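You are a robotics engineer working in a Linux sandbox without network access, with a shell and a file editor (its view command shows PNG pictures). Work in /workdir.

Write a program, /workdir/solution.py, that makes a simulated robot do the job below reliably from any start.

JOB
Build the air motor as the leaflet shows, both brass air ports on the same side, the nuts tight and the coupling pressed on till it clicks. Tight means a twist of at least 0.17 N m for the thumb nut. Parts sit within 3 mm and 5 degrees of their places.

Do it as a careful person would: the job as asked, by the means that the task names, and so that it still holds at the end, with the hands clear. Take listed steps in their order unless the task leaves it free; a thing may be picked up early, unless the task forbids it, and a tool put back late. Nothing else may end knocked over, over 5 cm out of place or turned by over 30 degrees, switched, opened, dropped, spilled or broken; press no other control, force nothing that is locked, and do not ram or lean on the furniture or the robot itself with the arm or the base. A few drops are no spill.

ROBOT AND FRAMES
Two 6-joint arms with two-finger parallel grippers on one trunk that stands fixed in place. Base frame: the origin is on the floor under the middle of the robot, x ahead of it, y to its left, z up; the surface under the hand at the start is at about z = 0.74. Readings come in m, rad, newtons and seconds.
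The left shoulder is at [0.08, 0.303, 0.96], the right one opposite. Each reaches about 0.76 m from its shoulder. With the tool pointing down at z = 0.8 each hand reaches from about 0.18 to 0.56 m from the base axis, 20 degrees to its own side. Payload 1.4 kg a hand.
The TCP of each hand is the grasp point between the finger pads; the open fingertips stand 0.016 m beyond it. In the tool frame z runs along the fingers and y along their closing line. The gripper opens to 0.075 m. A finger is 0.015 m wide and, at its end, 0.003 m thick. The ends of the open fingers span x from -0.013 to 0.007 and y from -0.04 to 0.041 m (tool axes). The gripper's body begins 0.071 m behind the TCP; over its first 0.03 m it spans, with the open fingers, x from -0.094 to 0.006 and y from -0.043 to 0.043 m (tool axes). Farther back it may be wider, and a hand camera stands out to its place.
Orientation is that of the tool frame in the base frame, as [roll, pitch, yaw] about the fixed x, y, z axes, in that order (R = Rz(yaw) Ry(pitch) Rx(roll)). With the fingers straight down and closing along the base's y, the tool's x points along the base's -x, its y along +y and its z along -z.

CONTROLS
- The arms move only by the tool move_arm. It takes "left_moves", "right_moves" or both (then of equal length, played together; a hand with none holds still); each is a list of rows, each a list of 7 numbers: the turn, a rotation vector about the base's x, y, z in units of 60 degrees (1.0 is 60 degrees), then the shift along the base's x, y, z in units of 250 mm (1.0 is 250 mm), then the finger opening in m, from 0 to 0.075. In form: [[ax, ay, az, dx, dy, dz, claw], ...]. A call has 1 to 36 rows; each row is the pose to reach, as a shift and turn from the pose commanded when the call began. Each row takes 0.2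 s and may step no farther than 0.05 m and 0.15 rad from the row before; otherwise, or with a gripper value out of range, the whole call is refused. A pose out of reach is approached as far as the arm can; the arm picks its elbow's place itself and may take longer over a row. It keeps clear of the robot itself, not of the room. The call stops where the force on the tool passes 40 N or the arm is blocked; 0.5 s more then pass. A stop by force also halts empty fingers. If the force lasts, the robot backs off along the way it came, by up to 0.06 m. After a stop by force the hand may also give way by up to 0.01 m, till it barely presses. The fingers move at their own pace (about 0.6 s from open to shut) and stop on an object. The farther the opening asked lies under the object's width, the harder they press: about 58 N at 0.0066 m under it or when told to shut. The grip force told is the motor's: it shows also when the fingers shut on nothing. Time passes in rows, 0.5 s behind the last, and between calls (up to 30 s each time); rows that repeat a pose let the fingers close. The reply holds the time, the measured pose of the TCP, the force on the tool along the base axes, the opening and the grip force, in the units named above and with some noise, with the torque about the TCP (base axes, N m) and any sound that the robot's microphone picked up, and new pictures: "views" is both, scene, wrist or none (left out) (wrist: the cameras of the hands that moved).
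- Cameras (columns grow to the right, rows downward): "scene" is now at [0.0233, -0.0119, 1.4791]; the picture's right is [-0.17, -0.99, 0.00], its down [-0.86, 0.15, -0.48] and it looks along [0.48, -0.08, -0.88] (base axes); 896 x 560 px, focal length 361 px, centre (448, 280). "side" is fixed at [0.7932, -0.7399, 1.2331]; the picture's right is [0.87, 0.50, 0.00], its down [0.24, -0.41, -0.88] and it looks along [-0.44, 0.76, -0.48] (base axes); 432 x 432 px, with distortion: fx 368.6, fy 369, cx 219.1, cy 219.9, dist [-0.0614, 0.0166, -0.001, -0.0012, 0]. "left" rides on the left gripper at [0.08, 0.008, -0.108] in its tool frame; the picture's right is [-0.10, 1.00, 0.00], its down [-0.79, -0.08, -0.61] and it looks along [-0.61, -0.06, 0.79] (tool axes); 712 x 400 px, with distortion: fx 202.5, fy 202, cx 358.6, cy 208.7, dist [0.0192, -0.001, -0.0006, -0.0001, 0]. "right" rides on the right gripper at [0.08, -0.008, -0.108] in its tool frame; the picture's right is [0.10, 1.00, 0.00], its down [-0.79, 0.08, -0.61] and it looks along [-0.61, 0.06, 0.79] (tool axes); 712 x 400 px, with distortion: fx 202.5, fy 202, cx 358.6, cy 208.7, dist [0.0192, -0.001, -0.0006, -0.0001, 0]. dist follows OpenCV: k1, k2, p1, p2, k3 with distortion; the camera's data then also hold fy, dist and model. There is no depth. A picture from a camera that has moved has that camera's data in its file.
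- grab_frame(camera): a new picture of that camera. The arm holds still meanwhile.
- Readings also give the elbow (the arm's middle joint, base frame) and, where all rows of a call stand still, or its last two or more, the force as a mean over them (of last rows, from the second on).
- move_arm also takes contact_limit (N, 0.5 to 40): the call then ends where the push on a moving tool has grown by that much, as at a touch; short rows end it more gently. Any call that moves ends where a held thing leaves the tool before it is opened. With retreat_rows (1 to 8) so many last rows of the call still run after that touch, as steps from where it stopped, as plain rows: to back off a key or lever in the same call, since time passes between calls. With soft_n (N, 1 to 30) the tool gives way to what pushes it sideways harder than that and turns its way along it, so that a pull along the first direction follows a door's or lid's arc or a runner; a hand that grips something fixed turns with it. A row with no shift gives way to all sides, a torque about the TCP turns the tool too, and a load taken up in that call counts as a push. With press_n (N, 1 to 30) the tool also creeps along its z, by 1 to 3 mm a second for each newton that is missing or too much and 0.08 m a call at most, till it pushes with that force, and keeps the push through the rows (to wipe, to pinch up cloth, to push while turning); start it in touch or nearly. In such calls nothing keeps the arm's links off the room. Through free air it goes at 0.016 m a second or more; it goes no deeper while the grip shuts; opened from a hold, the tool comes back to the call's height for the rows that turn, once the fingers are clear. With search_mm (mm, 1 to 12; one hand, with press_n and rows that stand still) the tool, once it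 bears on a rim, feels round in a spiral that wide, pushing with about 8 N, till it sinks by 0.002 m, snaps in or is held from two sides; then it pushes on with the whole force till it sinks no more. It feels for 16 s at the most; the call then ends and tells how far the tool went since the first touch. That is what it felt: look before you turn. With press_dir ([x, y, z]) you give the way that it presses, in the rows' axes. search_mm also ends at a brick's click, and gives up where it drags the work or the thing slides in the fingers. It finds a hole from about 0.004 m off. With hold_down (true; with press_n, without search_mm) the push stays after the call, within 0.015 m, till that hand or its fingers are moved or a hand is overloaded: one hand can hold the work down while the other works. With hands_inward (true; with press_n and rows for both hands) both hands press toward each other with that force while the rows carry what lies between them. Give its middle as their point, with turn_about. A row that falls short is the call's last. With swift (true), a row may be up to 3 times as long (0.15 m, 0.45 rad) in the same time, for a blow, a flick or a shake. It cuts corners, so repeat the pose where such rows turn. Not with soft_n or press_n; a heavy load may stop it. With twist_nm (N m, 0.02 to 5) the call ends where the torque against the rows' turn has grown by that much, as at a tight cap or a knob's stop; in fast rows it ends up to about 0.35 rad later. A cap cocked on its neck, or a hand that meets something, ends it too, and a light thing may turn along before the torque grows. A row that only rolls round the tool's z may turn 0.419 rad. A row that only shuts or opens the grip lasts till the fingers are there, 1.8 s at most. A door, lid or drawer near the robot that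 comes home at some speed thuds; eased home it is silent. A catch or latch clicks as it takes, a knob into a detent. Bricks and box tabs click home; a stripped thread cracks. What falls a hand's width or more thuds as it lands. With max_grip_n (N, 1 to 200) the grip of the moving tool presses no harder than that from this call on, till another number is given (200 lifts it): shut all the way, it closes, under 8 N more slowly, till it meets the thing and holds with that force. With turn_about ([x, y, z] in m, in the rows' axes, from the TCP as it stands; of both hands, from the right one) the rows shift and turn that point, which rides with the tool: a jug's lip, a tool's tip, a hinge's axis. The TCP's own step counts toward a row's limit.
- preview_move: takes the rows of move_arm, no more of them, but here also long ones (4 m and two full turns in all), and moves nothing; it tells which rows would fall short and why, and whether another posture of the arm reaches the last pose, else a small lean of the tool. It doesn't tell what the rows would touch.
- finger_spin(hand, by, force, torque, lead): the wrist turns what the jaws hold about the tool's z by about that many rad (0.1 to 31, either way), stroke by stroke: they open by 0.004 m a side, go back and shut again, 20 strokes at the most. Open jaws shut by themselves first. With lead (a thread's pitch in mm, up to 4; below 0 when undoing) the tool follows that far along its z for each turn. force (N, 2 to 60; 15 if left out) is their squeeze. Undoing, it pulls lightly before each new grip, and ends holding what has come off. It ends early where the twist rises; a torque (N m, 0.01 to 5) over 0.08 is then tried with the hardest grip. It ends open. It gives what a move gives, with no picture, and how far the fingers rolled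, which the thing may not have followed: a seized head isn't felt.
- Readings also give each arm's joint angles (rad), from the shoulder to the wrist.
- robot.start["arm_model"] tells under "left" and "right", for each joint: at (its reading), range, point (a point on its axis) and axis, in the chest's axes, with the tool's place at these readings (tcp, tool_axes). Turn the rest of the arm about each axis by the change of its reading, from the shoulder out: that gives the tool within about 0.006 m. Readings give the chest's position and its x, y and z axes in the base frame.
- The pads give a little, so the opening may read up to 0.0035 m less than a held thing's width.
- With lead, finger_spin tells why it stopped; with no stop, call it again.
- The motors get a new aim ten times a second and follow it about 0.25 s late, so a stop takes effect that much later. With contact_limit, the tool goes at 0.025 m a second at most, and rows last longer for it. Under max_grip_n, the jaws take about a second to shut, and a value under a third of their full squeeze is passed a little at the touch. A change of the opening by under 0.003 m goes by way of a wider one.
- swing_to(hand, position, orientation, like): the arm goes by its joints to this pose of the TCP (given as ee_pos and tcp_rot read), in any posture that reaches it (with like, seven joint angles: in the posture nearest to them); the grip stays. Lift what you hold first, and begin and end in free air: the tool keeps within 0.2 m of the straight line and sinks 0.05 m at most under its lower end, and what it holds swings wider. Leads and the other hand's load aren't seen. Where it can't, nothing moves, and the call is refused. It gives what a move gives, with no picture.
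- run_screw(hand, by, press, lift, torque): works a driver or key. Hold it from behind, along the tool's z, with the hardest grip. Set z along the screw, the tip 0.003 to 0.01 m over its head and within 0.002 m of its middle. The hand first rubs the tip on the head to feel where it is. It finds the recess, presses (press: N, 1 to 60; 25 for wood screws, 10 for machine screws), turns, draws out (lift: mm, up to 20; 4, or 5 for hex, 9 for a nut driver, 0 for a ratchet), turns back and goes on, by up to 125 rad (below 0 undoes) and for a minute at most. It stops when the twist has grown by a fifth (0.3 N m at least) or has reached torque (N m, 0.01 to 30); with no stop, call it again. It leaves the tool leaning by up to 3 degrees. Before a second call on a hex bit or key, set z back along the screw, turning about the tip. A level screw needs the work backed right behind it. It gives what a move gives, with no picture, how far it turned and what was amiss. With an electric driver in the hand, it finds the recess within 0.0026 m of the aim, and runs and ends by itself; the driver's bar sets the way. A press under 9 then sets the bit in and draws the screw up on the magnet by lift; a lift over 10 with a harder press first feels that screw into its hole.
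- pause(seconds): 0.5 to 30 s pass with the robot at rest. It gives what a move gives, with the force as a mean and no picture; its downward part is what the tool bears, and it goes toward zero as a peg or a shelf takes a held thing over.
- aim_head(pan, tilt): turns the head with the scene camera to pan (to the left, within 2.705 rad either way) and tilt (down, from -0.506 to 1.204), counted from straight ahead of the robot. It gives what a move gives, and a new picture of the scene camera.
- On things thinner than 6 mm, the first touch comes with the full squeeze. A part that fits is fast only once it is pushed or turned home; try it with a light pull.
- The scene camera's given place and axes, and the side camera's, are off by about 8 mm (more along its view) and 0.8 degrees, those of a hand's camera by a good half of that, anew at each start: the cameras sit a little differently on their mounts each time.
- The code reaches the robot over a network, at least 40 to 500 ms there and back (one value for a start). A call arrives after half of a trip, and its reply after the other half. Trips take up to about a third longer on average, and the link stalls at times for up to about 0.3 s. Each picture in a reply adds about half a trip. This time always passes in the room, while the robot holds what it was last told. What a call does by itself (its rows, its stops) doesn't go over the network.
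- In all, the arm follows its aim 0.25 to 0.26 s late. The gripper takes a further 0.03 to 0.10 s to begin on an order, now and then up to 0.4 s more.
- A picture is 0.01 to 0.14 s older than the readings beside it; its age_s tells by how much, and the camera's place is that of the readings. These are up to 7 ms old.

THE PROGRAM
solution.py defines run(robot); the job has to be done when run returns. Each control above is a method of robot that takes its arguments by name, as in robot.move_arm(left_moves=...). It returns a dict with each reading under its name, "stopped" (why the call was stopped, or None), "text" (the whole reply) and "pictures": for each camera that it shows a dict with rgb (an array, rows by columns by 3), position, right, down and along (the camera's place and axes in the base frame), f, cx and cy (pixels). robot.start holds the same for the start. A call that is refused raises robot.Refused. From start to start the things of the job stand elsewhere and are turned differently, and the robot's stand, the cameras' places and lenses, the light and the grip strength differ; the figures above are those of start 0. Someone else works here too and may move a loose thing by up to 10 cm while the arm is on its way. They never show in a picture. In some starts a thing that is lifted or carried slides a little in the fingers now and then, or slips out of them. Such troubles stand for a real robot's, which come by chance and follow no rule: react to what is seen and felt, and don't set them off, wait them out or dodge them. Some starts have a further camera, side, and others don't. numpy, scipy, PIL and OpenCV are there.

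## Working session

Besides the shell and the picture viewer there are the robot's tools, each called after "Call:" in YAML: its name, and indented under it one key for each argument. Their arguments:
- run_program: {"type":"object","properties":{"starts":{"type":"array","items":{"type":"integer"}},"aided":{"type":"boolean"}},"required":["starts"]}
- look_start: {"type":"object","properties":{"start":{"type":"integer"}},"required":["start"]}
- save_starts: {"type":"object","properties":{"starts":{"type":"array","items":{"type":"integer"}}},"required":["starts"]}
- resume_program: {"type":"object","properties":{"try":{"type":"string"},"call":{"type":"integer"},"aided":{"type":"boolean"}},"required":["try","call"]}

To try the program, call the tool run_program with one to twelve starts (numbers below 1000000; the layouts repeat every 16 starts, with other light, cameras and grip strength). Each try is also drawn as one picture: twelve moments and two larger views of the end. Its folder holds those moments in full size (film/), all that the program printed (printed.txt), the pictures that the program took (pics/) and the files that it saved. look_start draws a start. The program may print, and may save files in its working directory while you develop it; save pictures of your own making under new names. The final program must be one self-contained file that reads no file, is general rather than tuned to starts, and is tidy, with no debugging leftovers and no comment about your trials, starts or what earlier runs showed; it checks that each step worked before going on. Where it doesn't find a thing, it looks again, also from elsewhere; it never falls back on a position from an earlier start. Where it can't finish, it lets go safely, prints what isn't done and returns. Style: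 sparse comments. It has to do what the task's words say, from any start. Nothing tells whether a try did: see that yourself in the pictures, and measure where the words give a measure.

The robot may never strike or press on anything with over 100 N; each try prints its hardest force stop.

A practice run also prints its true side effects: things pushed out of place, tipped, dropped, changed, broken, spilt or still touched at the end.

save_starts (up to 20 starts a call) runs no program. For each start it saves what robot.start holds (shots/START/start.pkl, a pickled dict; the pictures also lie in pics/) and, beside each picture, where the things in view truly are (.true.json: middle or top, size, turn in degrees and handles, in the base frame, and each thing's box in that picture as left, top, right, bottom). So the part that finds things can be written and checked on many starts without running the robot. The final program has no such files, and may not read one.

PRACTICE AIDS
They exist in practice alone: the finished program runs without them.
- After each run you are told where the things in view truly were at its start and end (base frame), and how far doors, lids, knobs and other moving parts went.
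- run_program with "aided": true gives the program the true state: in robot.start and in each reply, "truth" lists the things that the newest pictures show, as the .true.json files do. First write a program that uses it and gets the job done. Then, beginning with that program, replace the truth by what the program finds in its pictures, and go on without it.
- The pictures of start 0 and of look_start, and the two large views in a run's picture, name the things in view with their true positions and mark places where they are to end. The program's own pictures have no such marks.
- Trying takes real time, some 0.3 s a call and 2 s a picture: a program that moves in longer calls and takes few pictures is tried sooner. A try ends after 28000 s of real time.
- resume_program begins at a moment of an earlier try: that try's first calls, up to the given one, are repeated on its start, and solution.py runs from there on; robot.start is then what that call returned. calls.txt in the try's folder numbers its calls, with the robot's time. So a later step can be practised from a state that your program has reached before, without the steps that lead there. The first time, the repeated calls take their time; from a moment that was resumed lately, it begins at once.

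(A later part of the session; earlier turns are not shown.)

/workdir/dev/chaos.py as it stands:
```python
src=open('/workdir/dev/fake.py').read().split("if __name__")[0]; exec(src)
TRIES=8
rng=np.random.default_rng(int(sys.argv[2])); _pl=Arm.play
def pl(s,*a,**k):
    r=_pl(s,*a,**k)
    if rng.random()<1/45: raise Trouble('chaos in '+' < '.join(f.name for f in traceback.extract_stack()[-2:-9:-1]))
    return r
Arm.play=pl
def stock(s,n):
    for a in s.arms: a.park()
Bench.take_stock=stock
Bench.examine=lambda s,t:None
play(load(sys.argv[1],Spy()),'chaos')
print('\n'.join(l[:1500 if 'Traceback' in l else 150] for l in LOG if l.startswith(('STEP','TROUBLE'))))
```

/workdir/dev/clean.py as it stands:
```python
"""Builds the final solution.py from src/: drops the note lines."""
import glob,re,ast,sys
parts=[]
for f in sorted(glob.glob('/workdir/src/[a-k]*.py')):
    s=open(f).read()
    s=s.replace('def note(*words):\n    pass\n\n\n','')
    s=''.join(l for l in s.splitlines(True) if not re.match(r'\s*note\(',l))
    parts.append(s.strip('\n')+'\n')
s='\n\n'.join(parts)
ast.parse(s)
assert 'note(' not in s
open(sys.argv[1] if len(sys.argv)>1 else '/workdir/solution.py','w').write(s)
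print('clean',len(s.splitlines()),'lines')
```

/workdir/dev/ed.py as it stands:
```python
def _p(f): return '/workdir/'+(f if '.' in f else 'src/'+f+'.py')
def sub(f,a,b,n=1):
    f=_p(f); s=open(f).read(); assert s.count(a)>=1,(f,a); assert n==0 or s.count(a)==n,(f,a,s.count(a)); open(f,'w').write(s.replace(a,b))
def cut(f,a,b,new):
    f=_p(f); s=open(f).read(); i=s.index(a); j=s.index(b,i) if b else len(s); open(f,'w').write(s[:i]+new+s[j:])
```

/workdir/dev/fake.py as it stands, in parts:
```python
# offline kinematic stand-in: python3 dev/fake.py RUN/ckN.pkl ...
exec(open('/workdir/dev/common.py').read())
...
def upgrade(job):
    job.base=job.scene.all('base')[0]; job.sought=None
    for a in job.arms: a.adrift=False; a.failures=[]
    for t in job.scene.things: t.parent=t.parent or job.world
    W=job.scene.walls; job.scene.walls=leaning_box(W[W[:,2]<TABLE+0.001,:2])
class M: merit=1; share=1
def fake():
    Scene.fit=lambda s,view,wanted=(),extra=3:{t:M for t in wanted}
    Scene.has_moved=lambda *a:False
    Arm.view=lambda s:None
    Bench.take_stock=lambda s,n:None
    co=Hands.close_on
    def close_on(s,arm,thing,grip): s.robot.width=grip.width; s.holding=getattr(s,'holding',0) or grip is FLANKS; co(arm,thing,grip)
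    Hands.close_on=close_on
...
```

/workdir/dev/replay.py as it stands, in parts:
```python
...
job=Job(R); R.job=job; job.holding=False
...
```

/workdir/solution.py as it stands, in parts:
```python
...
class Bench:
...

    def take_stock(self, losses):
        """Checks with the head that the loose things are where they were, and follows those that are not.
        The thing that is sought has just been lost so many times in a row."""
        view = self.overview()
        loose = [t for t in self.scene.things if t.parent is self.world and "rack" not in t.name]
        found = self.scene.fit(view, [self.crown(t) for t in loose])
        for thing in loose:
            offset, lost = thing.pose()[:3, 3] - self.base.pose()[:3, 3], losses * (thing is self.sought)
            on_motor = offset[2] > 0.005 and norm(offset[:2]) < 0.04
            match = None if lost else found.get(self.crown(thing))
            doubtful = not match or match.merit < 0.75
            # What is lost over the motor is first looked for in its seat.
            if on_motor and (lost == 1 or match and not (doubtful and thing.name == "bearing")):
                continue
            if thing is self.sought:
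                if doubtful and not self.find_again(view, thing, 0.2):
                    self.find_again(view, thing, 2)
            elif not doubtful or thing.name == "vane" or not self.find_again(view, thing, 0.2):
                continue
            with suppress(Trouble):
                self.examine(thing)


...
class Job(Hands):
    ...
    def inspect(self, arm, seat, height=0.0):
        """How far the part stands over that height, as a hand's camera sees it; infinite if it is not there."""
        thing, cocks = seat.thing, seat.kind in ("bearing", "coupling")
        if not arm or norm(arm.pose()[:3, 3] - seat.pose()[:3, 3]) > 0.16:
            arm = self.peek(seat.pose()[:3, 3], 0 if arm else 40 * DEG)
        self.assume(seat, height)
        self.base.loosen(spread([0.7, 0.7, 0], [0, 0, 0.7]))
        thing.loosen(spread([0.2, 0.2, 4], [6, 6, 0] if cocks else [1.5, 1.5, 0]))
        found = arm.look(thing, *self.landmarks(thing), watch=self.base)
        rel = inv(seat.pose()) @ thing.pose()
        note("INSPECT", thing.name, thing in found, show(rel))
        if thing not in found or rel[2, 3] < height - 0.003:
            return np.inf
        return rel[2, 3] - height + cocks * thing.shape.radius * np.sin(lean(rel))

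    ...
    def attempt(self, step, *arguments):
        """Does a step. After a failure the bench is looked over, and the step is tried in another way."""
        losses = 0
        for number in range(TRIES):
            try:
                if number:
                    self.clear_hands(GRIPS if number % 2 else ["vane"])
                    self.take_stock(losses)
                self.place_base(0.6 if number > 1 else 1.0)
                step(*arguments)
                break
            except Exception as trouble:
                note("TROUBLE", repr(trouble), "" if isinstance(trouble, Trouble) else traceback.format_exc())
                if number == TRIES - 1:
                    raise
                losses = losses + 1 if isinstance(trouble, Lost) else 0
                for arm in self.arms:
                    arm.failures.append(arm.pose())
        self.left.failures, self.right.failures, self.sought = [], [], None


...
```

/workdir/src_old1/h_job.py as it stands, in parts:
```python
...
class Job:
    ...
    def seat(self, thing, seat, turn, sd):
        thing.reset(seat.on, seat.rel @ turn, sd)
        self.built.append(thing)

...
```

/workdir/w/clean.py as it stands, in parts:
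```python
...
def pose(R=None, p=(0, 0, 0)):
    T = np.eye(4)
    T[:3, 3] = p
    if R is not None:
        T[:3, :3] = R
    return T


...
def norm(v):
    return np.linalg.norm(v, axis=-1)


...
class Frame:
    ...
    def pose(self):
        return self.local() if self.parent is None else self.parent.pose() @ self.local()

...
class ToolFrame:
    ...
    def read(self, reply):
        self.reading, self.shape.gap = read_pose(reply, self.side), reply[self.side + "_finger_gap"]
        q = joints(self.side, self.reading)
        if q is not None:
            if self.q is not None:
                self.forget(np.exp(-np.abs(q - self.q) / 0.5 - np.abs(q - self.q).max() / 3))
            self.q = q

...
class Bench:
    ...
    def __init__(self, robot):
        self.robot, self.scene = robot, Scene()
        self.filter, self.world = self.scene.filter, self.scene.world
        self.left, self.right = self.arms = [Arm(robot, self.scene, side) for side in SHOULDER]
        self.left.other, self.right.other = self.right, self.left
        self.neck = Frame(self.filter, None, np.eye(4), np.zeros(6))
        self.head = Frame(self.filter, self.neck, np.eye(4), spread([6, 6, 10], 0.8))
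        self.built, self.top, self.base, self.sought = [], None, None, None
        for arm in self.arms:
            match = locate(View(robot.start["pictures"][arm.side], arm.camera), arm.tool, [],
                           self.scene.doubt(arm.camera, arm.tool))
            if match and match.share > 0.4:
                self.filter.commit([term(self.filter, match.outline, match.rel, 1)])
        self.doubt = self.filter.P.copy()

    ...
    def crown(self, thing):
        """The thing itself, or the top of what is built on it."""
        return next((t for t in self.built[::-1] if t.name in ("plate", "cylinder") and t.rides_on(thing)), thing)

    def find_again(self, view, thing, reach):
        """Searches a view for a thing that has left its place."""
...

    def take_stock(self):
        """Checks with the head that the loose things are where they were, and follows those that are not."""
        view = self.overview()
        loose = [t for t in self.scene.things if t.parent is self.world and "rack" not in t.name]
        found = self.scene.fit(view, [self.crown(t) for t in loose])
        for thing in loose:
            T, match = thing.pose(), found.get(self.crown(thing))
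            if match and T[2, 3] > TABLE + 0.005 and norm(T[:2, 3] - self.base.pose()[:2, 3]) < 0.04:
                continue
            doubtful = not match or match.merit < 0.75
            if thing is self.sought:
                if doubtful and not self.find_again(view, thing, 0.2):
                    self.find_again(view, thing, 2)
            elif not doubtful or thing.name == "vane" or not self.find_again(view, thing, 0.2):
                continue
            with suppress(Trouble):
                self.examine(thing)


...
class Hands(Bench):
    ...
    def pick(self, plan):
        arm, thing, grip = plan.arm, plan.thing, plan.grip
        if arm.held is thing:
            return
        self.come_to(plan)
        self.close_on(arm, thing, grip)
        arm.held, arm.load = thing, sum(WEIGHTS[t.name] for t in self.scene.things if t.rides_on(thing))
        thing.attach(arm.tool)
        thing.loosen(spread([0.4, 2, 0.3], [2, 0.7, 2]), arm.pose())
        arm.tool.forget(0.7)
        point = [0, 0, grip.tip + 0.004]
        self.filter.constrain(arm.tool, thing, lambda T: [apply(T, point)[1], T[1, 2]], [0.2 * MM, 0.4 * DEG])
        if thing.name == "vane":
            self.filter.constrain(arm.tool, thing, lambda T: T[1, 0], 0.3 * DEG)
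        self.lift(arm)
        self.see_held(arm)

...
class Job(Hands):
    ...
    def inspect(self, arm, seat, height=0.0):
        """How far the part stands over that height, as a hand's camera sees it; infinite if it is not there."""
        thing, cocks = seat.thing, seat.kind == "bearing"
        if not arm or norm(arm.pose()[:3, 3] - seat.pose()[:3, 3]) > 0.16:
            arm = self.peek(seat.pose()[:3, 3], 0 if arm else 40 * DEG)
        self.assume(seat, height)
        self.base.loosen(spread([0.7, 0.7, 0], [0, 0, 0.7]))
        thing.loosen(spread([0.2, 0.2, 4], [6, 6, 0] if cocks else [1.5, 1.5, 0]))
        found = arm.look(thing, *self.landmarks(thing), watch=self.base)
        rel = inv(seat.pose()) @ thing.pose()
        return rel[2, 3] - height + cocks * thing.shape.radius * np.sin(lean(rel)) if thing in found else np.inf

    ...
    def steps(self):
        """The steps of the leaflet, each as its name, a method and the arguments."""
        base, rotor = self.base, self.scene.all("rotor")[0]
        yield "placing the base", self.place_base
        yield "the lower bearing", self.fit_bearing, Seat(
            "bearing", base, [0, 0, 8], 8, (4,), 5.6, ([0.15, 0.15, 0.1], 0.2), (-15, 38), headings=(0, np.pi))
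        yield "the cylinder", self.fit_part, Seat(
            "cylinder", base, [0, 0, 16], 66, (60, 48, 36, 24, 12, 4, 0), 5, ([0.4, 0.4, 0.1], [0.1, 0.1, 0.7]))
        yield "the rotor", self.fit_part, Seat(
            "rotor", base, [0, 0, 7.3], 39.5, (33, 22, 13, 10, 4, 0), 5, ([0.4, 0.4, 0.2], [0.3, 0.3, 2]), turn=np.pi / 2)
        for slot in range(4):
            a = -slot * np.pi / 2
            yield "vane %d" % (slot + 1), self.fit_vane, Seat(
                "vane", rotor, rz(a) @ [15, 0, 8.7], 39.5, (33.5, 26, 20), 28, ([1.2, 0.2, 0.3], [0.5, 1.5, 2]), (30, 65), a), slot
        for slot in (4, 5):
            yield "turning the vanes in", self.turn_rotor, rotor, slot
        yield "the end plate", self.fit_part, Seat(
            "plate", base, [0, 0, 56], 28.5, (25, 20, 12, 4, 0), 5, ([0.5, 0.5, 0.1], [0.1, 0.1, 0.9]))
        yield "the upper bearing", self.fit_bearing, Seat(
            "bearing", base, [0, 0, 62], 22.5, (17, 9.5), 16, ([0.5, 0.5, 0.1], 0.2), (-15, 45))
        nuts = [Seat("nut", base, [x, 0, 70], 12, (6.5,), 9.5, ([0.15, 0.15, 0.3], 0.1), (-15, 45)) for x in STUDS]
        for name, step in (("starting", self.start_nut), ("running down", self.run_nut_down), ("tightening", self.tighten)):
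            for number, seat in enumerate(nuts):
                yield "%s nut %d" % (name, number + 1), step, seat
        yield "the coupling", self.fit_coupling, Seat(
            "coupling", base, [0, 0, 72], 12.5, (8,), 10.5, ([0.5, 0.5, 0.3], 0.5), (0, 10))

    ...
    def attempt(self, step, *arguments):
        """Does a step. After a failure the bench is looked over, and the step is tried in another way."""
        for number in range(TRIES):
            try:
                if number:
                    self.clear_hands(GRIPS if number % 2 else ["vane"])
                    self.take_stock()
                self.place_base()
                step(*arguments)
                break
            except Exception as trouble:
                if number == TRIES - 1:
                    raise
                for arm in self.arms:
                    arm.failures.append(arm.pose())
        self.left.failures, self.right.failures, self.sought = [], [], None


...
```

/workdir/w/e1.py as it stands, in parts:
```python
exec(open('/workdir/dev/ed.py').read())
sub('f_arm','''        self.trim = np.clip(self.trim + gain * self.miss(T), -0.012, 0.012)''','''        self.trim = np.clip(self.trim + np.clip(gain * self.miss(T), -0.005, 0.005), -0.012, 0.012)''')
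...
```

```bash
cd /workdir; python3 - <<'E'
exec(open('dev/ed.py').read())
sub('h_bench','''    def take_stock(self, losses):
        """Checks with the head that the loose things are where they were, and follows those that are not.
        The thing that is sought has just been lost so many times in a row."""
''','''    def take_stock(self):
        """Checks with the head that the loose things are where they were, and follows those that are not."""
''')
sub('h_bench',', losses * (thing is self.sought)',', self.losses * (thing is self.sought)')
sub('h_bench','self.built, self.top, self.base, self.sought = [], None, None, None','self.built, self.top, self.base, self.sought, self.losses = [], None, None, None, 0')
sub('j_job','''        if thing not in found or rel[2, 3] < height - 0.003:
            return np.inf
        return rel[2, 3] - height + cocks''','''        if thing not in found or found[thing].tint < 0.03:
            return np.inf
        return abs(rel[2, 3] - height) + cocks''')
sub('j_job','How far the part stands over that height','How far the part is from that height')
sub('j_job','        losses = 0\n        for number','        for number')
sub('j_job','self.take_stock(losses)','self.take_stock()')
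sub('j_job','losses = losses + 1 if','self.losses = self.losses + 1 if')
sub('j_job','self.right.failures, self.sought = [], [], None','self.right.failures, self.sought, self.losses = [], [], None, 0')
sub('i_hands','''        self.close_on(arm, thing, grip)
        arm.held,''','''        self.close_on(arm, thing, grip)
        self.losses = 0
        arm.held,''')
sub('dev/fake.py','Bench.take_stock=lambda s,n:None','Bench.take_stock=lambda s:None')
sub('dev/fake.py','job.sought=None','job.sought=None; job.losses=0')
sub('dev/chaos.py','def stock(s,n):','def stock(s):')
E
python3 dev/fake.py runs/049_start83/ck29.pkl | cut -c1-200; python3 dev/replay.py 050_start223 88 2>&1 | tail -4 | cut -c1-160; python3 dev/clean.py; diff w/clean_050.py solution.py; awk 'length>120' solution.py | wc -l; python3 -m pyflakes solution.py 2>&1 | head; grep -B1 -h "INSPECT vane" runs/049_start90/dev.log | sed -E 's/ [a-z]{3,4} [0-9.-]+\/[0-9.-]+\/[0-9]+//g; s/, /,/g' | cut -c1-130 | head -20
```

```text
049_start83 FAILED the lower bearing: AttributeError("type object 'M' has no attribute 'tint'") 1s cpu, 69s, 41 calls [340.0, -20.0] baL0 beL20 relays 0
  88   look h cyli* 0.90/0.68/0 plat* 0.82/0.86/0 bear* 0.75/0.49/0 base* 0.63/0.66/5 bear* 0.77/0.36/0 nut* 0.76/0.69/0 coup* 0.88/0.40/0 roto* 0.78/0.43/0 nut
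  88   FOUND base [338.1, -1.8, 764.8] yaw 89.8 lean 0.2 -> [347.9, -2.3, 740.0] yaw 70.6 lean 0.1 1.22
  88   look h base* 0.88/0.74/0  | dbas [-0.0, 0.1, -0.0, 0.0, -0.0, -0.9] at [347.8, -2.3, 740.0]
END last
clean 2478 lines
1140a1141,1144
> class Lost(Trouble):
>     """A thing has left the fingers, or a hand's camera does not find it."""
> 
> 
1190c1194
<                 raise Trouble("the %s slipped out of the fingers" % lost.name)
---
>                 raise Lost("the %s slipped out of the fingers" % lost.name)
1503c1507
<         self.built, self.top, self.base, self.sought = [], None, None, None
---
>         self.built, self.top, self.base, self.sought, self.losses = [], None, None, None, 0
1709c1713,1715
<             T, match = thing.pose(), found.get(self.crown(thing))
---
>             offset, lost = thing.pose()[:3, 3] - self.base.pose()[:3, 3], self.losses * (thing is self.sought)
>             on_motor = offset[2] > 0.005 and norm(offset[:2]) < 0.04
>             match = None if lost else found.get(self.crown(thing))
1711,1712c1717,1718
<             on_motor = T[2, 3] > TABLE + 0.005 and norm(T[:2, 3] - self.base.pose()[:2, 3]) < 0.04
<             if on_motor and match and not (doubtful and thing.name == "bearing"):
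---
>             # What is lost over the motor is first looked for in its seat.
>             if on_motor and (lost == 1 or match and not (doubtful and thing.name == "bearing")):
1739,1740c1745,1747
<             if not (thing in found or thing is whole and len(set(found) & set(self.landmarks(thing))) > 1) \
<                     or norm(d[:3]) > most or norm(d[3:]) > 12 * DEG:
---
>             if not (thing in found or thing is whole and len(set(found) & set(self.landmarks(thing))) > 1):
>                 raise Lost("the %s is not to be seen" % thing.name)
>             if norm(d[:3]) > most or norm(d[3:]) > 12 * DEG:
1786a1794
>         self.losses = 0
1845c1853
<             raise Trouble("the %s did not stay where it was put" % thing.name)
---
>             raise Lost("the %s did not stay where it was put" % thing.name)
2000c2008
< TRIES = 6
---
> TRIES = 8
2080a2089,2094
>     def unseat(self, seat):
>         """The part counts as loose again. A bearing may yet be pressed home."""
>         self.sought, seat.thing = seat.thing, seat.thing if seat.kind == "bearing" else None
>         self.built.remove(self.sought)
>         self.sought.attach(self.world)
> 
2082,2083c2096,2097
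<         """How far the part stands over that height, as a hand's camera sees it; infinite if it is not there."""
<         thing, cocks = seat.thing, seat.kind == "bearing"
---
>         """How far the part is from that height, as a hand's camera sees it; infinite if it is not there."""
>         thing, cocks = seat.thing, seat.kind in ("bearing", "coupling")
2091c2105,2107
<         return rel[2, 3] - height + cocks * thing.shape.radius * np.sin(lean(rel)) if thing in found else np.inf
---
>         if thing not in found or found[thing].tint < 0.03:
>             return np.inf
>         return abs(rel[2, 3] - height) + cocks * thing.shape.radius * np.sin(lean(rel))
2094c2110
<         """Makes sure that a part that was left is down in its seat. If not, it counts as loose again."""
---
>         """Makes sure that a part that was left is down in its seat."""
2096,2098c2112
<             self.sought, seat.thing = seat.thing, seat.thing if seat.kind == "bearing" else None
<             self.built.remove(self.sought)
<             self.sought.attach(self.world)
---
>             self.unseat(seat)
2365a2380,2382
>         if seat.filled():
>             self.inspect(None, seat, seat.stages[-1])
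>             self.unseat(seat)
2436a2454
>                 self.losses = self.losses + 1 if isinstance(trouble, Lost) else 0
2439c2457
<         self.left.failures, self.right.failures, self.sought = [], [], None
---
>         self.left.failures, self.right.failures, self.sought, self.losses = [], [], None, 0
0
python3.13: No module named pyflakes
 203  425.7   look r 6.1s cyli* 0.91/0.86/0 base* 0.88/-0.03/1 roto* 0.82/0.06/0 MISS vane | dvan [0.0,0.0,-0.0,-0.0,0.0,0.0] Eva[
 203  425.7 INSPECT vane False [0.0,0.0,0.0] yaw 0.0 lean 0.0
--
 213  442.3   look r 5.3s cyli* 0.87/0.87/0 base* 0.91/-0.04/0 roto* 0.76/0.04/0 MISS vane | dvan [0.0,-0.0,-0.0,-0.0,0.0,0.0] Eva
 213  442.3 INSPECT vane False [0.0,0.0,0.0] yaw 0.0 lean 0.0
 215  449.7   look r 4.2s cyli* 0.79/0.58/1 roto* 0.86/0.34/1 base* 0.73/0.06/1 vane* 0.85/0.17/2  | dvan [-0.8,0.3,3.8,-0.1,-1.4,
 215  449.7 INSPECT vane True [-0.7,0.0,3.4] yaw 0.0 lean 1.4
--
 261  542.8   look r 1.6s cyli* 0.90/0.85/0 base* 0.88/-0.05/0 roto* 0.81/0.07/0 MISS vane | dvan [0.0,0.0,0.0,0.0,0.0,0.0] Eva[-1
 261  542.8 INSPECT vane False [0.0,0.0,0.0] yaw 0.0 lean 0.0
--
 271  558.9   look r 3.9s cyli* 0.87/0.87/0 base* 0.91/-0.06/0 roto* 0.79/0.04/0 MISS vane | dvan [-0.0,-0.0,-0.0,-0.0,0.0,0.0] Ev
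 271  558.9 INSPECT vane False [0.0,0.0,0.0] yaw 0.0 lean 0.0
 273  566.3   look r 6.0s cyli* 0.80/0.58/1 roto* 0.83/0.35/1 base* 0.74/0.07/1 vane* 0.88/0.17/2  | dvan [-1.1,0.8,3.4,-0.1,-1.7,
 273  566.3 INSPECT vane True [-0.8,0.0,3.3] yaw -0.2 lean 1.6
--
 333  680.9   look r 4.2s cyli* 0.89/0.87/0 base* 0.90/-0.05/0 roto* 0.82/0.05/0 MISS vane | dvan [0.1,0.0,-0.0,-0.0,0.0,0.0] Eva[
 333  680.9 INSPECT vane False [0.0,0.0,0.0] yaw 0.0 lean 0.0
--
 343  697.3   look r 6.3s cyli* 0.87/0.89/0 base* 0.92/-0.04/1 roto* 0.78/0.02/0 MISS vane | dvan [0.1,0.0,-0.0,-0.0,-0.0,-0.0] Ev
Traceback (most recent call last):
  File "/workdir/dev/fake.py", line 50, in play
    for name,*step in job.steps(): note('STEP',name); job.attempt(*step)
                                                      ~~~~~~~~~~~^^^^^^^
  File "/workdir/src/j_job.py", line 491, in attempt
    step(*arguments)
    ~~~~^^^^^^^^^^^^
  File "/workdir/src/j_job.py", line 243, in fit_bearing
    if down and self.inspect(seat.arm, seat) < 0.0035:
                ~~~~~~~~~~~~^^^^^^^^^^^^^^^^
  File "/workdir/src/j_job.py", line 138, in inspect
    if thing not in found or found[thing].tint < 0.03:
                             ^^^^^^^^^^^^^^^^^
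AttributeError: type object 'M' has no attribute 'tint'
```

```bash
cd /workdir; python3 - <<'E'
exec(open('dev/ed.py').read())
cut('h_bench','            offset, lost = thing.pose()','            elif not doubtful or thing.name == "vane"','''            offset, match = thing.pose()[:3, 3] - self.base.pose()[:3, 3], found.get(self.crown(thing))
            doubtful, lost = not match or match.merit < 0.75, self.losses * (thing is self.sought)
            on_motor = offset[2] > 0.005 and norm(offset[:2]) < 0.04
            # What is lost over the motor is first looked for in its seat.
            if on_motor and (lost == 1 or not lost and match and not (doubtful and thing.name == "bearing")):
                continue
            if thing is self.sought:
                near = (doubtful or lost and thing.name != "vane") and self.find_again(view, thing, 0.2)
                if doubtful and not near:
                    self.find_again(view, thing, 2)
''')
sub('dev/fake.py','class M: merit=1; share=1','class M: merit=1; share=1; tint=1')
E
python3 dev/fake.py runs/049_start83/ck29.pkl | cut -c1-200; python3 dev/replay.py 050_start223 88 2>&1 | tail -3 | cut -c1-160; for k in 1 2; do timeout 250 python3 dev/chaos.py runs/049_start83/ck29.pkl $k 2>&1 | grep -E "^chaos|Traceback|Error" | cut -c1-200 & done; wait; python3 dev/clean.py; sed -n '/def take_stock/,/self.examine(thing)/p' solution.py; awk 'length>120' solution.py | wc -l; cp solution.py w/clean_056.py; rm -rf src_056; cp -r src src_056
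```

```text
049_start83 ok 18s cpu, 1078s, 569 calls [340.0, -20.0] baL0 beL20 cyR10 roL0 vaR30 vaR30 vaR30 vaR30 plR0 beL27 nuR0 nuR10 coL52 coL10 relays 1
  88   FOUND base [338.1, -1.8, 764.8] yaw 89.8 lean 0.2 -> [347.9, -2.3, 740.0] yaw 70.6 lean 0.1 1.22
  88   look h base* 0.88/0.74/0  | dbas [-0.0, 0.1, -0.0, 0.0, -0.0, -0.9] at [347.8, -2.3, 740.0]
END last
chaos ok 23s cpu, 1243s, 653 calls [340.0, -20.0] baL0 beL20 cyR10 cyR0 roL0 roL0 vaR30 vaR30 vaR30 vaR30 vaR30 plR0 beL27 nuR0 nuR10 coL52 coL10 coL10 relays 1
chaos ok 25s cpu, 1358s, 724 calls [340.0, -20.0] baL0 beL20 cyR10 cyR0 cyL1 cyL1 roL0 roL0 vaR30 vaR30 vaR0 vaR30 vaR0 vaR30 plR0 beL27 beL37 nuR0 nuR10 coL52 coL0 relays 1
clean 2478 lines
    def take_stock(self):
        """Checks with the head that the loose things are where they were, and follows those that are not."""
        view = self.overview()
        loose = [t for t in self.scene.things if t.parent is self.world and "rack" not in t.name]
        found = self.scene.fit(view, [self.crown(t) for t in loose])
        for thing in loose:
            offset, match = thing.pose()[:3, 3] - self.base.pose()[:3, 3], found.get(self.crown(thing))
            doubtful, lost = not match or match.merit < 0.75, self.losses * (thing is self.sought)
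            on_motor = offset[2] > 0.005 and norm(offset[:2]) < 0.04
            # What is lost over the motor is first looked for in its seat.
            if on_motor and (lost == 1 or not lost and match and not (doubtful and thing.name == "bearing")):
                continue
            if thing is self.sought:
                near = (doubtful or lost and thing.name != "vane") and self.find_again(view, thing, 0.2)
                if doubtful and not near:
                    self.find_again(view, thing, 2)
            elif not doubtful or thing.name == "vane" or not self.find_again(view, thing, 0.2):
                continue
            with suppress(Trouble):
                self.examine(thing)
0
```

Call:
run_program:
  starts: [232,233,234,235,236,237,238,239,240,241,242,243]

```text
start 232: the program ran to its end; ended at 1489 s after 871 calls; force stops 0; side effects: none; picture: runs/056_start232/film.png
truly, at the start (base frame, m): motor base middle [0.423, 0.248, 0.781], turned 56.0 degrees; motor cylinder middle [0.426, -0.067, 0.76], turned -51.0 degrees; slotted rotor middle [0.537, 0.116, 0.779], turned -54.0 degrees; end plate middle [0.414, -0.292, 0.747], turned -35.0 degrees; ball bearing middle [0.575, 0.245, 0.77], turned -90.0 degrees; ball bearing middle [0.575, 0.195, 0.77], turned -90.0 degrees; fibre vane middle [0.57, -0.1, 0.765], turned 0.0 degrees; fibre vane middle [0.57, -0.14, 0.765], turned 0.0 degrees; fibre vane middle [0.57, -0.18, 0.765], turned 0.0 degrees; fibre vane middle [0.57, -0.22, 0.765], turned 0.0 degrees; thumb nut middle [0.627, -0.122, 0.753], turned -146.0 degrees; thumb nut middle [0.5, -0.207, 0.753], turned -168.0 degrees; drive coupling middle [0.364, 0.063, 0.756], turned 130.0 degrees
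truly, at the end (base frame, m): motor base middle [0.323, -0.005, 0.781], turned 85.0 degrees; motor cylinder middle [0.323, -0.004, 0.776], turned 85.0 degrees; slotted rotor middle [0.321, -0.004, 0.786], turned -3.0 degrees; end plate middle [0.322, -0.004, 0.803], turned 85.0 degrees; ball bearing middle [0.321, -0.004, 0.806], turned -139.0 degrees; ball bearing middle [0.321, -0.004, 0.752], turned -129.0 degrees; fibre vane middle [0.32, -0.019, 0.775], turned 85.0 degrees; fibre vane middle [0.308, -0.004, 0.775], turned -6.0 degrees; fibre vane middle [0.322, 0.008, 0.775], turned -94.0 degrees; fibre vane middle [0.334, -0.005, 0.775], turned 176.0 degrees; thumb nut middle [0.324, 0.027, 0.823], turned -159.0 degrees; thumb nut middle [0.319, -0.036, 0.823], turned 153.0 degrees; drive coupling middle [0.321, -0.004, 0.828], turned 19.0 degrees
The air motor is built.

start 233: the program ran to its end; ended at 1663 s after 954 calls; force stops 0; side effects: none; picture: runs/056_start233/film.png
truly, at the start (base frame, m): motor base middle [0.583, -0.276, 0.781], turned 114.0 degrees; motor cylinder middle [0.368, -0.187, 0.76], turned -91.0 degrees; slotted rotor middle [0.589, 0.004, 0.779], turned -167.0 degrees; end plate middle [0.437, -0.417, 0.747], turned 158.0 degrees; ball bearing middle [0.53, 0.114, 0.76], turned -96.0 degrees; ball bearing middle [0.525, 0.045, 0.77], turned -90.0 degrees; fibre vane middle [0.52, -0.25, 0.765], turned 0.0 degrees; fibre vane middle [0.52, -0.29, 0.765], turned 0.0 degrees; fibre vane middle [0.52, -0.33, 0.765], turned 0.0 degrees; fibre vane middle [0.52, -0.37, 0.765], turned 0.0 degrees; thumb nut middle [0.257, -0.292, 0.753], turned -161.0 degrees; thumb nut middle [0.464, -0.099,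 0.753], turned 123.0 degrees; drive coupling middle [0.423, 0.04, 0.756], turned 1.0 degrees
truly, at the end (base frame, m): motor base middle [0.341, -0.003, 0.781], turned 80.0 degrees; motor cylinder middle [0.341, -0.003, 0.776], turned 80.0 degrees; slotted rotor middle [0.339, -0.002, 0.786], turned -100.0 degrees; end plate middle [0.339, -0.003, 0.803], turned -100.0 degrees; ball bearing middle [0.339, -0.003, 0.806], turned 147.0 degrees; ball bearing middle [0.339, -0.002, 0.752], turned -156.0 degrees; fibre vane middle [0.336, -0.017, 0.775], turned 77.0 degrees; fibre vane middle [0.326, 0.0, 0.775], turned -13.0 degrees; fibre vane middle [0.341, 0.01, 0.775], turned -101.0 degrees; fibre vane middle [0.352, -0.005, 0.775], turned 169.0 degrees; thumb nut middle [0.345, 0.029, 0.823], turned 104.0 degrees; thumb nut middle [0.334, -0.034, 0.823], turned 58.0 degrees; drive coupling middle [0.339, -0.002, 0.828], turned -69.0 degrees
The air motor is built.

start 234: the program ran to its end; ended at 1769 s after 948 calls; force stops 0; side effects: none; picture: runs/056_start234/film.png
truly, at the start (base frame, m): motor base middle [0.415, 0.008, 0.781], turned -118.0 degrees; motor cylinder middle [0.325, 0.196, 0.76], turned -126.0 degrees; slotted rotor middle [0.487, 0.294, 0.779], turned -174.0 degrees; end plate middle [0.461, 0.124, 0.747], turned -92.0 degrees; ball bearing middle [0.354, 0.389, 0.76], turned -40.0 degrees; ball bearing middle [0.41, 0.332, 0.77], turned -45.0 degrees; fibre vane middle [0.615, 0.12, 0.765], turned 45.0 degrees; fibre vane middle [0.643, 0.092, 0.765], turned 45.0 degrees; fibre vane middle [0.672, 0.063, 0.765], turned 45.0 degrees; fibre vane middle [0.7, 0.035, 0.765], turned 45.0 degrees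; thumb nut middle [0.561, -0.199, 0.753], turned -33.0 degrees; thumb nut middle [0.634, 0.186, 0.753], turned -35.0 degrees; drive coupling middle [0.42, 0.217, 0.756], turned 22.0 degrees
truly, at the end (base frame, m): motor base middle [0.338, 0.001, 0.781], turned 89.0 degrees; motor cylinder middle [0.338, 0.001, 0.776], turned 90.0 degrees; slotted rotor middle [0.337, 0.001, 0.786], turned -93.0 degrees; end plate middle [0.337, 0.001, 0.803], turned -91.0 degrees; ball bearing middle [0.337, 0.001, 0.806], turned -72.0 degrees; ball bearing middle [0.337, 0.001, 0.752], turned -124.0 degrees; fibre vane middle [0.336, -0.012, 0.775], turned 86.0 degrees; fibre vane middle [0.324, 0.001, 0.775], turned -4.0 degrees; fibre vane middle [0.337, 0.014, 0.775], turned -94.0 degrees; fibre vane middle [0.349, 0.0, 0.775], turned 177.0 degrees; thumb nut middle [0.337, -0.031, 0.823], turned -68.0 degrees; thumb nut middle [0.337, 0.033, 0.823], turned -158.0 degrees; drive coupling middle [0.337, 0.001, 0.828], turned -39.0 degrees; leaflet middle [0.633, 0.397, 0.873], turned -44.0 degrees
The air motor is built.

start 235: the program ran to its end; ended at 1484 s after 857 calls; force stops 0; side effects: none; picture: runs/056_start235/film.png
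truly, at the start (base frame, m): motor base middle [0.386, -0.144, 0.781], turned -15.0 degrees; motor cylinder middle [0.433, 0.088, 0.76], turned -44.0 degrees; slotted rotor middle [0.532, 0.09, 0.779], turned 129.0 degrees; end plate middle [0.609, -0.336, 0.747], turned 78.0 degrees; ball bearing middle [0.523, 0.22, 0.76], turned -80.0 degrees; ball bearing middle [0.527, 0.169, 0.76], turned -87.0 degrees; fibre vane middle [0.52, -0.15, 0.765], turned 0.0 degrees; fibre vane middle [0.52, -0.19, 0.765], turned 0.0 degrees; fibre vane middle [0.52, -0.23, 0.765], turned 0.0 degrees; fibre vane middle [0.52, -0.27, 0.765], turned 0.0 degrees; thumb nut middle [0.364, -0.392, 0.753], turned -43.0 degrees; thumb nut middle [0.472, -0.001, 0.753], turned -87.0 degrees; drive coupling middle [0.341, 0.37, 0.756], turned 110.0 degrees
truly, at the end (base frame, m): motor base middle [0.341, 0.005, 0.781], turned 83.0 degrees; motor cylinder middle [0.34, 0.006, 0.776], turned 83.0 degrees; slotted rotor middle [0.339, 0.006, 0.786], turned 168.0 degrees; end plate middle [0.339, 0.006, 0.803], turned 83.0 degrees; ball bearing middle [0.339, 0.006, 0.806], turned -75.0 degrees; ball bearing middle [0.339, 0.006, 0.752], turned -108.0 degrees; fibre vane middle [0.335, -0.009, 0.775], turned 76.0 degrees; fibre vane middle [0.326, 0.009, 0.775], turned -12.0 degrees; fibre vane middle [0.341, 0.018, 0.775], turned -103.0 degrees; fibre vane middle [0.351, 0.003, 0.775], turned 168.0 degrees; thumb nut middle [0.343, 0.037, 0.823], turned -31.0 degrees; thumb nut middle [0.335, -0.026, 0.823], turned -164.0 degrees; drive coupling middle [0.339, 0.006, 0.828], turned 12.0 degrees
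The air motor is built.

start 236: the program ran to its end; ended at 1501 s after 886 calls; force stops 0; side effects: none; picture: runs/056_start236/film.png
truly, at the start (base frame, m): motor base middle [0.499, 0.009, 0.781], turned -44.0 degrees; motor cylinder middle [0.289, 0.104, 0.76], turned 127.0 degrees; slotted rotor middle [0.39, 0.257, 0.779], turned -169.0 degrees; end plate middle [0.421, -0.207, 0.747], turned -56.0 degrees; ball bearing middle [0.525, 0.195, 0.77], turned -90.0 degrees; ball bearing middle [0.525, 0.146, 0.77], turned -91.0 degrees; fibre vane middle [0.52, -0.15, 0.765], turned 0.0 degrees; fibre vane middle [0.52, -0.19, 0.765], turned 0.0 degrees; fibre vane middle [0.52, -0.23, 0.765], turned 0.0 degrees; fibre vane middle [0.52, -0.27, 0.765], turned 0.0 degrees; thumb nut middle [0.587, -0.023, 0.753], turned 18.0 degrees; thumb nut middle [0.584, -0.184, 0.753], turned -39.0 degrees; drive coupling middle [0.397, 0.091, 0.756], turned 20.0 degrees
truly, at the end (base frame, m): motor base middle [0.345, -0.005, 0.781], turned 81.0 degrees; motor cylinder middle [0.345, -0.005, 0.776], turned 81.0 degrees; slotted rotor middle [0.343, -0.004, 0.786], turned -101.0 degrees; end plate middle [0.344, -0.004, 0.803], turned 81.0 degrees; ball bearing middle [0.344, -0.004, 0.806], turned -131.0 degrees; ball bearing middle [0.344, -0.004, 0.752], turned -87.0 degrees; fibre vane middle [0.34, -0.018, 0.775], turned 76.0 degrees; fibre vane middle [0.331, -0.002, 0.775], turned -13.0 degrees; fibre vane middle [0.346, 0.008, 0.775], turned -103.0 degrees; fibre vane middle [0.356, -0.007, 0.775], turned 168.0 degrees; thumb nut middle [0.339, -0.036, 0.823], turned -31.0 degrees; thumb nut middle [0.349, 0.027, 0.823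], turned -76.0 degrees; drive coupling middle [0.343, -0.004, 0.828], turned -64.0 degrees
The air motor is built.

start 237: the program ran to its end; ended at 1564 s after 889 calls; force stops 0; side effects: none; picture: runs/056_start237/film.png
truly, at the start (base frame, m): motor base middle [0.522, 0.094, 0.781], turned -121.0 degrees; motor cylinder middle [0.413, 0.268, 0.76], turned -79.0 degrees; slotted rotor middle [0.623, 0.336, 0.779], turned 121.0 degrees; end plate middle [0.315, -0.152, 0.747], turned -126.0 degrees; ball bearing middle [0.521, 0.287, 0.76], turned -94.0 degrees; ball bearing middle [0.527, 0.212, 0.765], turned -93.0 degrees; fibre vane middle [0.52, -0.1, 0.765], turned 0.0 degrees; fibre vane middle [0.52, -0.14, 0.765], turned 0.0 degrees; fibre vane middle [0.52, -0.18, 0.765], turned 0.0 degrees; fibre vane middle [0.52, -0.22, 0.765], turned 0.0 degrees; thumb nut middle [0.588, -0.206, 0.753], turned 85.0 degrees; thumb nut middle [0.58, -0.113, 0.753], turned 32.0 degrees; drive coupling middle [0.303, 0.168, 0.756], turned 154.0 degrees
truly, at the end (base frame, m): motor base middle [0.344, -0.003, 0.781], turned 81.0 degrees; motor cylinder middle [0.344, -0.003, 0.776], turned 82.0 degrees; slotted rotor middle [0.342, -0.003, 0.786], turned 174.0 degrees; end plate middle [0.342, -0.003, 0.803], turned 82.0 degrees; ball bearing middle [0.342, -0.003, 0.806], turned -152.0 degrees; ball bearing middle [0.342, -0.003, 0.752], turned 93.0 degrees; fibre vane middle [0.341, -0.016, 0.775], turned 84.0 degrees; fibre vane middle [0.328, -0.002, 0.775], turned -8.0 degrees; fibre vane middle [0.344, 0.01, 0.775], turned -97.0 degrees; fibre vane middle [0.355, -0.005, 0.775], turned 173.0 degrees; thumb nut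 middle [0.347, 0.028, 0.823], turned 59.0 degrees; thumb nut middle [0.338, -0.035, 0.823], turned 12.0 degrees; drive coupling middle [0.342, -0.003, 0.828], turned 130.0 degrees
The air motor is built.

start 238: the program ran to its end; ended at 1895 s after 961 calls; force stops 0; side effects: none; picture: runs/056_start238/film.png
truly, at the start (base frame, m): motor base middle [0.496, 0.078, 0.781], turned 125.0 degrees; motor cylinder middle [0.322, 0.198, 0.76], turned -87.0 degrees; slotted rotor middle [0.427, 0.269, 0.779], turned 119.0 degrees; end plate middle [0.345, 0.081, 0.747], turned -9.0 degrees; ball bearing middle [0.525, 0.245, 0.77], turned -90.0 degrees; ball bearing middle [0.525, 0.195, 0.77], turned -90.0 degrees; fibre vane middle [0.52, -0.1, 0.765], turned 0.0 degrees; fibre vane middle [0.52, -0.14, 0.765], turned 0.0 degrees; fibre vane middle [0.52, -0.18, 0.765], turned 0.0 degrees; fibre vane middle [0.52, -0.22, 0.765], turned 0.0 degrees; thumb nut middle [0.434, -0.06, 0.753], turned 4.0 degrees; thumb nut middle [0.453, -0.181, 0.753], turned 11.0 degrees; drive coupling middle [0.617, 0.253, 0.756], turned 119.0 degrees
truly, at the end (base frame, m): motor base middle [0.339, -0.021, 0.781], turned 73.0 degrees; motor cylinder middle [0.339, -0.022, 0.776], turned 73.0 degrees; slotted rotor middle [0.338, -0.021, 0.786], turned 161.0 degrees; end plate middle [0.338, -0.021, 0.803], turned -107.0 degrees; ball bearing middle [0.338, -0.021, 0.806], turned -138.0 degrees; ball bearing middle [0.338, -0.021, 0.752], turned -140.0 degrees; fibre vane middle [0.333, -0.033, 0.775], turned 71.0 degrees; fibre vane middle [0.325, -0.017, 0.775], turned -20.0 degrees; fibre vane middle [0.342, -0.009, 0.775], turned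 -110.0 degrees; fibre vane middle [0.35, -0.025, 0.775], turned 161.0 degrees; thumb nut middle [0.328, -0.052, 0.823], turned 6.0 degrees; thumb nut middle [0.347, 0.01, 0.823], turned -38.0 degrees; drive coupling middle [0.338, -0.021, 0.828], turned 43.0 degrees
The air motor is built.

start 239: the program ran to its end; ended at 1539 s after 941 calls; force stops 0; side effects: none; picture: runs/056_start239/film.png
truly, at the start (base frame, m): motor base middle [0.503, 0.047, 0.781], turned -1.0 degrees; motor cylinder middle [0.39, 0.286, 0.76], turned 170.0 degrees; slotted rotor middle [0.43, 0.401, 0.779], turned -75.0 degrees; end plate middle [0.377, -0.01, 0.747], turned -18.0 degrees; ball bearing middle [0.528, 0.312, 0.765], turned -91.0 degrees; ball bearing middle [0.525, 0.245, 0.77], turned -90.0 degrees; fibre vane middle [0.52, -0.05, 0.765], turned 0.0 degrees; fibre vane middle [0.52, -0.09, 0.765], turned 0.0 degrees; fibre vane middle [0.52, -0.13, 0.765], turned 0.0 degrees; fibre vane middle [0.52, -0.17, 0.765], turned 0.0 degrees; thumb nut middle [0.382, -0.079, 0.753], turned -178.0 degrees; thumb nut middle [0.604, -0.136, 0.753], turned 94.0 degrees; drive coupling middle [0.463, 0.218, 0.756], turned 100.0 degrees
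truly, at the end (base frame, m): motor base middle [0.341, -0.001, 0.781], turned 79.0 degrees; motor cylinder middle [0.341, -0.001, 0.776], turned 79.0 degrees; slotted rotor middle [0.34, 0.0, 0.786], turned -7.0 degrees; end plate middle [0.34, 0.0, 0.803], turned -101.0 degrees; ball bearing middle [0.34, 0.0, 0.806], turned 133.0 degrees; ball bearing middle [0.34, 0.0, 0.752], turned 159.0 degrees; fibre vane middle [0.338, -0.013, 0.775], turned 81.0 degrees; fibre vane middle [0.327, 0.002, 0.775], turned -9.0 degrees; fibre vane middle [0.341, 0.013, 0.775], turned -98.0 degrees; fibre vane middle [0.352, -0.002, 0.775], turned 173.0 degrees; thumb nut middle [0.334, -0.032, 0.823], turned 102.0 degrees; thumb nut middle [0.346, 0.031, 0.823], turned 57.0 degrees; drive coupling middle [0.34, 0.0, 0.828], turned 12.0 degrees
The air motor is built.

start 240: the program ran to its end; ended at 1657 s after 889 calls; force stops 0; side effects: none; picture: runs/056_start240/film.png
truly, at the start (base frame, m): motor base middle [0.398, -0.231, 0.781], turned 7.0 degrees; motor cylinder middle [0.491, -0.011, 0.76], turned -147.0 degrees; slotted rotor middle [0.643, 0.226, 0.779], turned -76.0 degrees; end plate middle [0.235, -0.333, 0.747], turned 13.0 degrees; ball bearing middle [0.525, 0.145, 0.77], turned -90.0 degrees; ball bearing middle [0.525, 0.095, 0.77], turned -90.0 degrees; fibre vane middle [0.52, -0.2, 0.765], turned 0.0 degrees; fibre vane middle [0.52, -0.24, 0.765], turned 0.0 degrees; fibre vane middle [0.52, -0.28, 0.765], turned 0.0 degrees; fibre vane middle [0.52, -0.32, 0.765], turned 0.0 degrees; thumb nut middle [0.624, -0.144, 0.753], turned -10.0 degrees; thumb nut middle [0.628, -0.325, 0.753], turned -129.0 degrees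; drive coupling middle [0.392, -0.086, 0.756], turned 109.0 degrees
truly, at the end (base frame, m): motor base middle [0.343, -0.001, 0.781], turned 77.0 degrees; motor cylinder middle [0.343, -0.001, 0.776], turned 77.0 degrees; slotted rotor middle [0.342, -0.001, 0.786], turned -12.0 degrees; end plate middle [0.342, -0.001, 0.803], turned -103.0 degrees; ball bearing middle [0.342, -0.001, 0.806], turned -140.0 degrees; ball bearing middle [0.342, -0.001, 0.752], turned -138.0 degrees; fibre vane middle [0.339, -0.015, 0.775], turned 77.0 degrees; fibre vane middle [0.329, 0.002, 0.775], turned -14.0 degrees; fibre vane middle [0.344, 0.012, 0.775], turned -102.0 degrees; fibre vane middle [0.354, -0.003, 0.775], turned 168.0 degrees; thumb nut middle [0.334, -0.032, 0.823], turned -36.0 degrees; thumb nut middle [0.349, 0.031, 0.823], turned -171.0 degrees; drive coupling middle [0.342, -0.001, 0.828], turned -174.0 degrees
The air motor is built.

start 241: the program ran to its end; ended at 1462 s after 887 calls; force stops 0; side effects: none; picture: runs/056_start241/film.png
truly, at the start (base frame, m): motor base middle [0.563, 0.148, 0.781], turned -137.0 degrees; motor cylinder middle [0.368, 0.055, 0.76], turned -166.0 degrees; slotted rotor middle [0.362, 0.214, 0.779], turned 114.0 degrees; end plate middle [0.439, -0.362, 0.747], turned 23.0 degrees; ball bearing middle [0.522, 0.313, 0.765], turned -82.0 degrees; ball bearing middle [0.525, 0.245, 0.77], turned -90.0 degrees; fibre vane middle [0.52, -0.05, 0.765], turned 0.0 degrees; fibre vane middle [0.52, -0.09, 0.765], turned 0.0 degrees; fibre vane middle [0.52, -0.13, 0.765], turned 0.0 degrees; fibre vane middle [0.52, -0.17, 0.765], turned 0.0 degrees; thumb nut middle [0.53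, 0.041, 0.753], turned -114.0 degrees; thumb nut middle [0.41, -0.084, 0.753], turned -117.0 degrees; drive coupling middle [0.631, 0.292, 0.756], turned 84.0 degrees
truly, at the end (base frame, m): motor base middle [0.323, -0.04, 0.781], turned 79.0 degrees; motor cylinder middle [0.323, -0.039, 0.776], turned 80.0 degrees; slotted rotor middle [0.321, -0.039, 0.786], turned 172.0 degrees; end plate middle [0.321, -0.039, 0.803], turned 80.0 degrees; ball bearing middle [0.321, -0.039, 0.806], turned 113.0 degrees; ball bearing middle [0.321, -0.039, 0.752], turned 112.0 degrees; fibre vane middle [0.32, -0.052, 0.775], turned 82.0 degrees; fibre vane middle [0.308, -0.037, 0.775], turned -9.0 degrees; fibre vane middle [0.323, -0.026, 0.775], turned -99.0 degrees; fibre vane middle [0.334, -0.041, 0.775], turned 172.0 degrees; thumb nut middle [0.327, -0.008, 0.823], turned 148.0 degrees; thumb nut middle [0.316, -0.071, 0.823], turned -168.0 degrees; drive coupling middle [0.321, -0.039, 0.828], turned -2.0 degrees
The air motor is built.

start 242: the program ran to its end; ended at 1426 s after 867 calls; force stops 0; side effects: none; picture: runs/056_start242/film.png
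truly, at the start (base frame, m): motor base middle [0.485, 0.132, 0.781], turned -140.0 degrees; motor cylinder middle [0.543, 0.45, 0.76], turned -132.0 degrees; slotted rotor middle [0.581, 0.177, 0.779], turned -74.0 degrees; end plate middle [0.333, 0.025, 0.747], turned -19.0 degrees; ball bearing middle [0.525, 0.295, 0.77], turned -90.0 degrees; ball bearing middle [0.525, 0.245, 0.77], turned -90.0 degrees; fibre vane middle [0.52, -0.05, 0.765], turned 0.0 degrees; fibre vane middle [0.52, -0.09, 0.765], turned 0.0 degrees; fibre vane middle [0.52, -0.13, 0.765], turned 0.0 degrees; fibre vane middle [0.52, -0.17, 0.765], turned 0.0 degrees; thumb nut middle [0.632, 0.02, 0.753], turned 140.0 degrees; thumb nut middle [0.351, -0.122, 0.753], turned 20.0 degrees; drive coupling middle [0.607, 0.295, 0.756], turned -59.0 degrees
truly, at the end (base frame, m): motor base middle [0.34, 0.001, 0.781], turned 84.0 degrees; motor cylinder middle [0.34, 0.001, 0.776], turned 85.0 degrees; slotted rotor middle [0.338, 0.001, 0.786], turned -6.0 degrees; end plate middle [0.338, 0.001, 0.803], turned -95.0 degrees; ball bearing middle [0.338, 0.001, 0.806], turned -142.0 degrees; ball bearing middle [0.338, 0.001, 0.752], turned -129.0 degrees; fibre vane middle [0.336, -0.012, 0.775], turned 81.0 degrees; fibre vane middle [0.324, 0.003, 0.775], turned -10.0 degrees; fibre vane middle [0.339, 0.014, 0.775], turned -98.0 degrees; fibre vane middle [0.351, 0.0, 0.775], turned 173.0 degrees; thumb nut middle [0.341, 0.033, 0.823], turned 62.0 degrees; thumb nut middle [0.335, -0.031, 0.823], turned -27.0 degrees; drive coupling middle [0.338, 0.001, 0.828], turned 113.0 degrees
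The air motor is built.

start 243: the program ran to its end; ended at 1592 s after 934 calls; force stops 0; side effects: none; picture: runs/056_start243/film.png
truly, at the start (base frame, m): motor base middle [0.469, 0.176, 0.781], turned -123.0 degrees; motor cylinder middle [0.357, 0.1, 0.76], turned 72.0 degrees; slotted rotor middle [0.384, 0.301, 0.779], turned 124.0 degrees; end plate middle [0.501, -0.305, 0.747], turned -34.0 degrees; ball bearing middle [0.569, 0.261, 0.765], turned -87.0 degrees; ball bearing middle [0.575, 0.195, 0.77], turned -90.0 degrees; fibre vane middle [0.57, -0.1, 0.765], turned 0.0 degrees; fibre vane middle [0.57, -0.14, 0.765], turned 0.0 degrees; fibre vane middle [0.57, -0.18, 0.765], turned 0.0 degrees; fibre vane middle [0.57, -0.22, 0.765], turned 0.0 degrees; thumb nut middle [0.411, -0.13, 0.753], turned 176.0 degrees; thumb nut middle [0.505, -0.138, 0.753], turned -20.0 degrees; drive coupling middle [0.759, 0.297, 0.756], turned 156.0 degrees
truly, at the end (base frame, m): motor base middle [0.343, -0.021, 0.781], turned 84.0 degrees; motor cylinder middle [0.343, -0.021, 0.776], turned 84.0 degrees; slotted rotor middle [0.341, -0.021, 0.786], turned 177.0 degrees; end plate middle [0.341, -0.021, 0.803], turned 84.0 degrees; ball bearing middle [0.341, -0.021, 0.806], turned -63.0 degrees; ball bearing middle [0.341, -0.021, 0.752], turned -175.0 degrees; fibre vane middle [0.341, -0.036, 0.775], turned 86.0 degrees; fibre vane middle [0.327, -0.02, 0.775], turned -5.0 degrees; fibre vane middle [0.342, -0.008, 0.775], turned -93.0 degrees; fibre vane middle [0.354, -0.021, 0.775], turned 176.0 degrees; thumb nut middle [0.338, -0.053, 0.823], turned 106.0 degrees; thumb nut middle [0.345, 0.011, 0.823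], turned -74.0 degrees; drive coupling middle [0.341, -0.021, 0.828], turned 74.0 degrees
The air motor is built.
```

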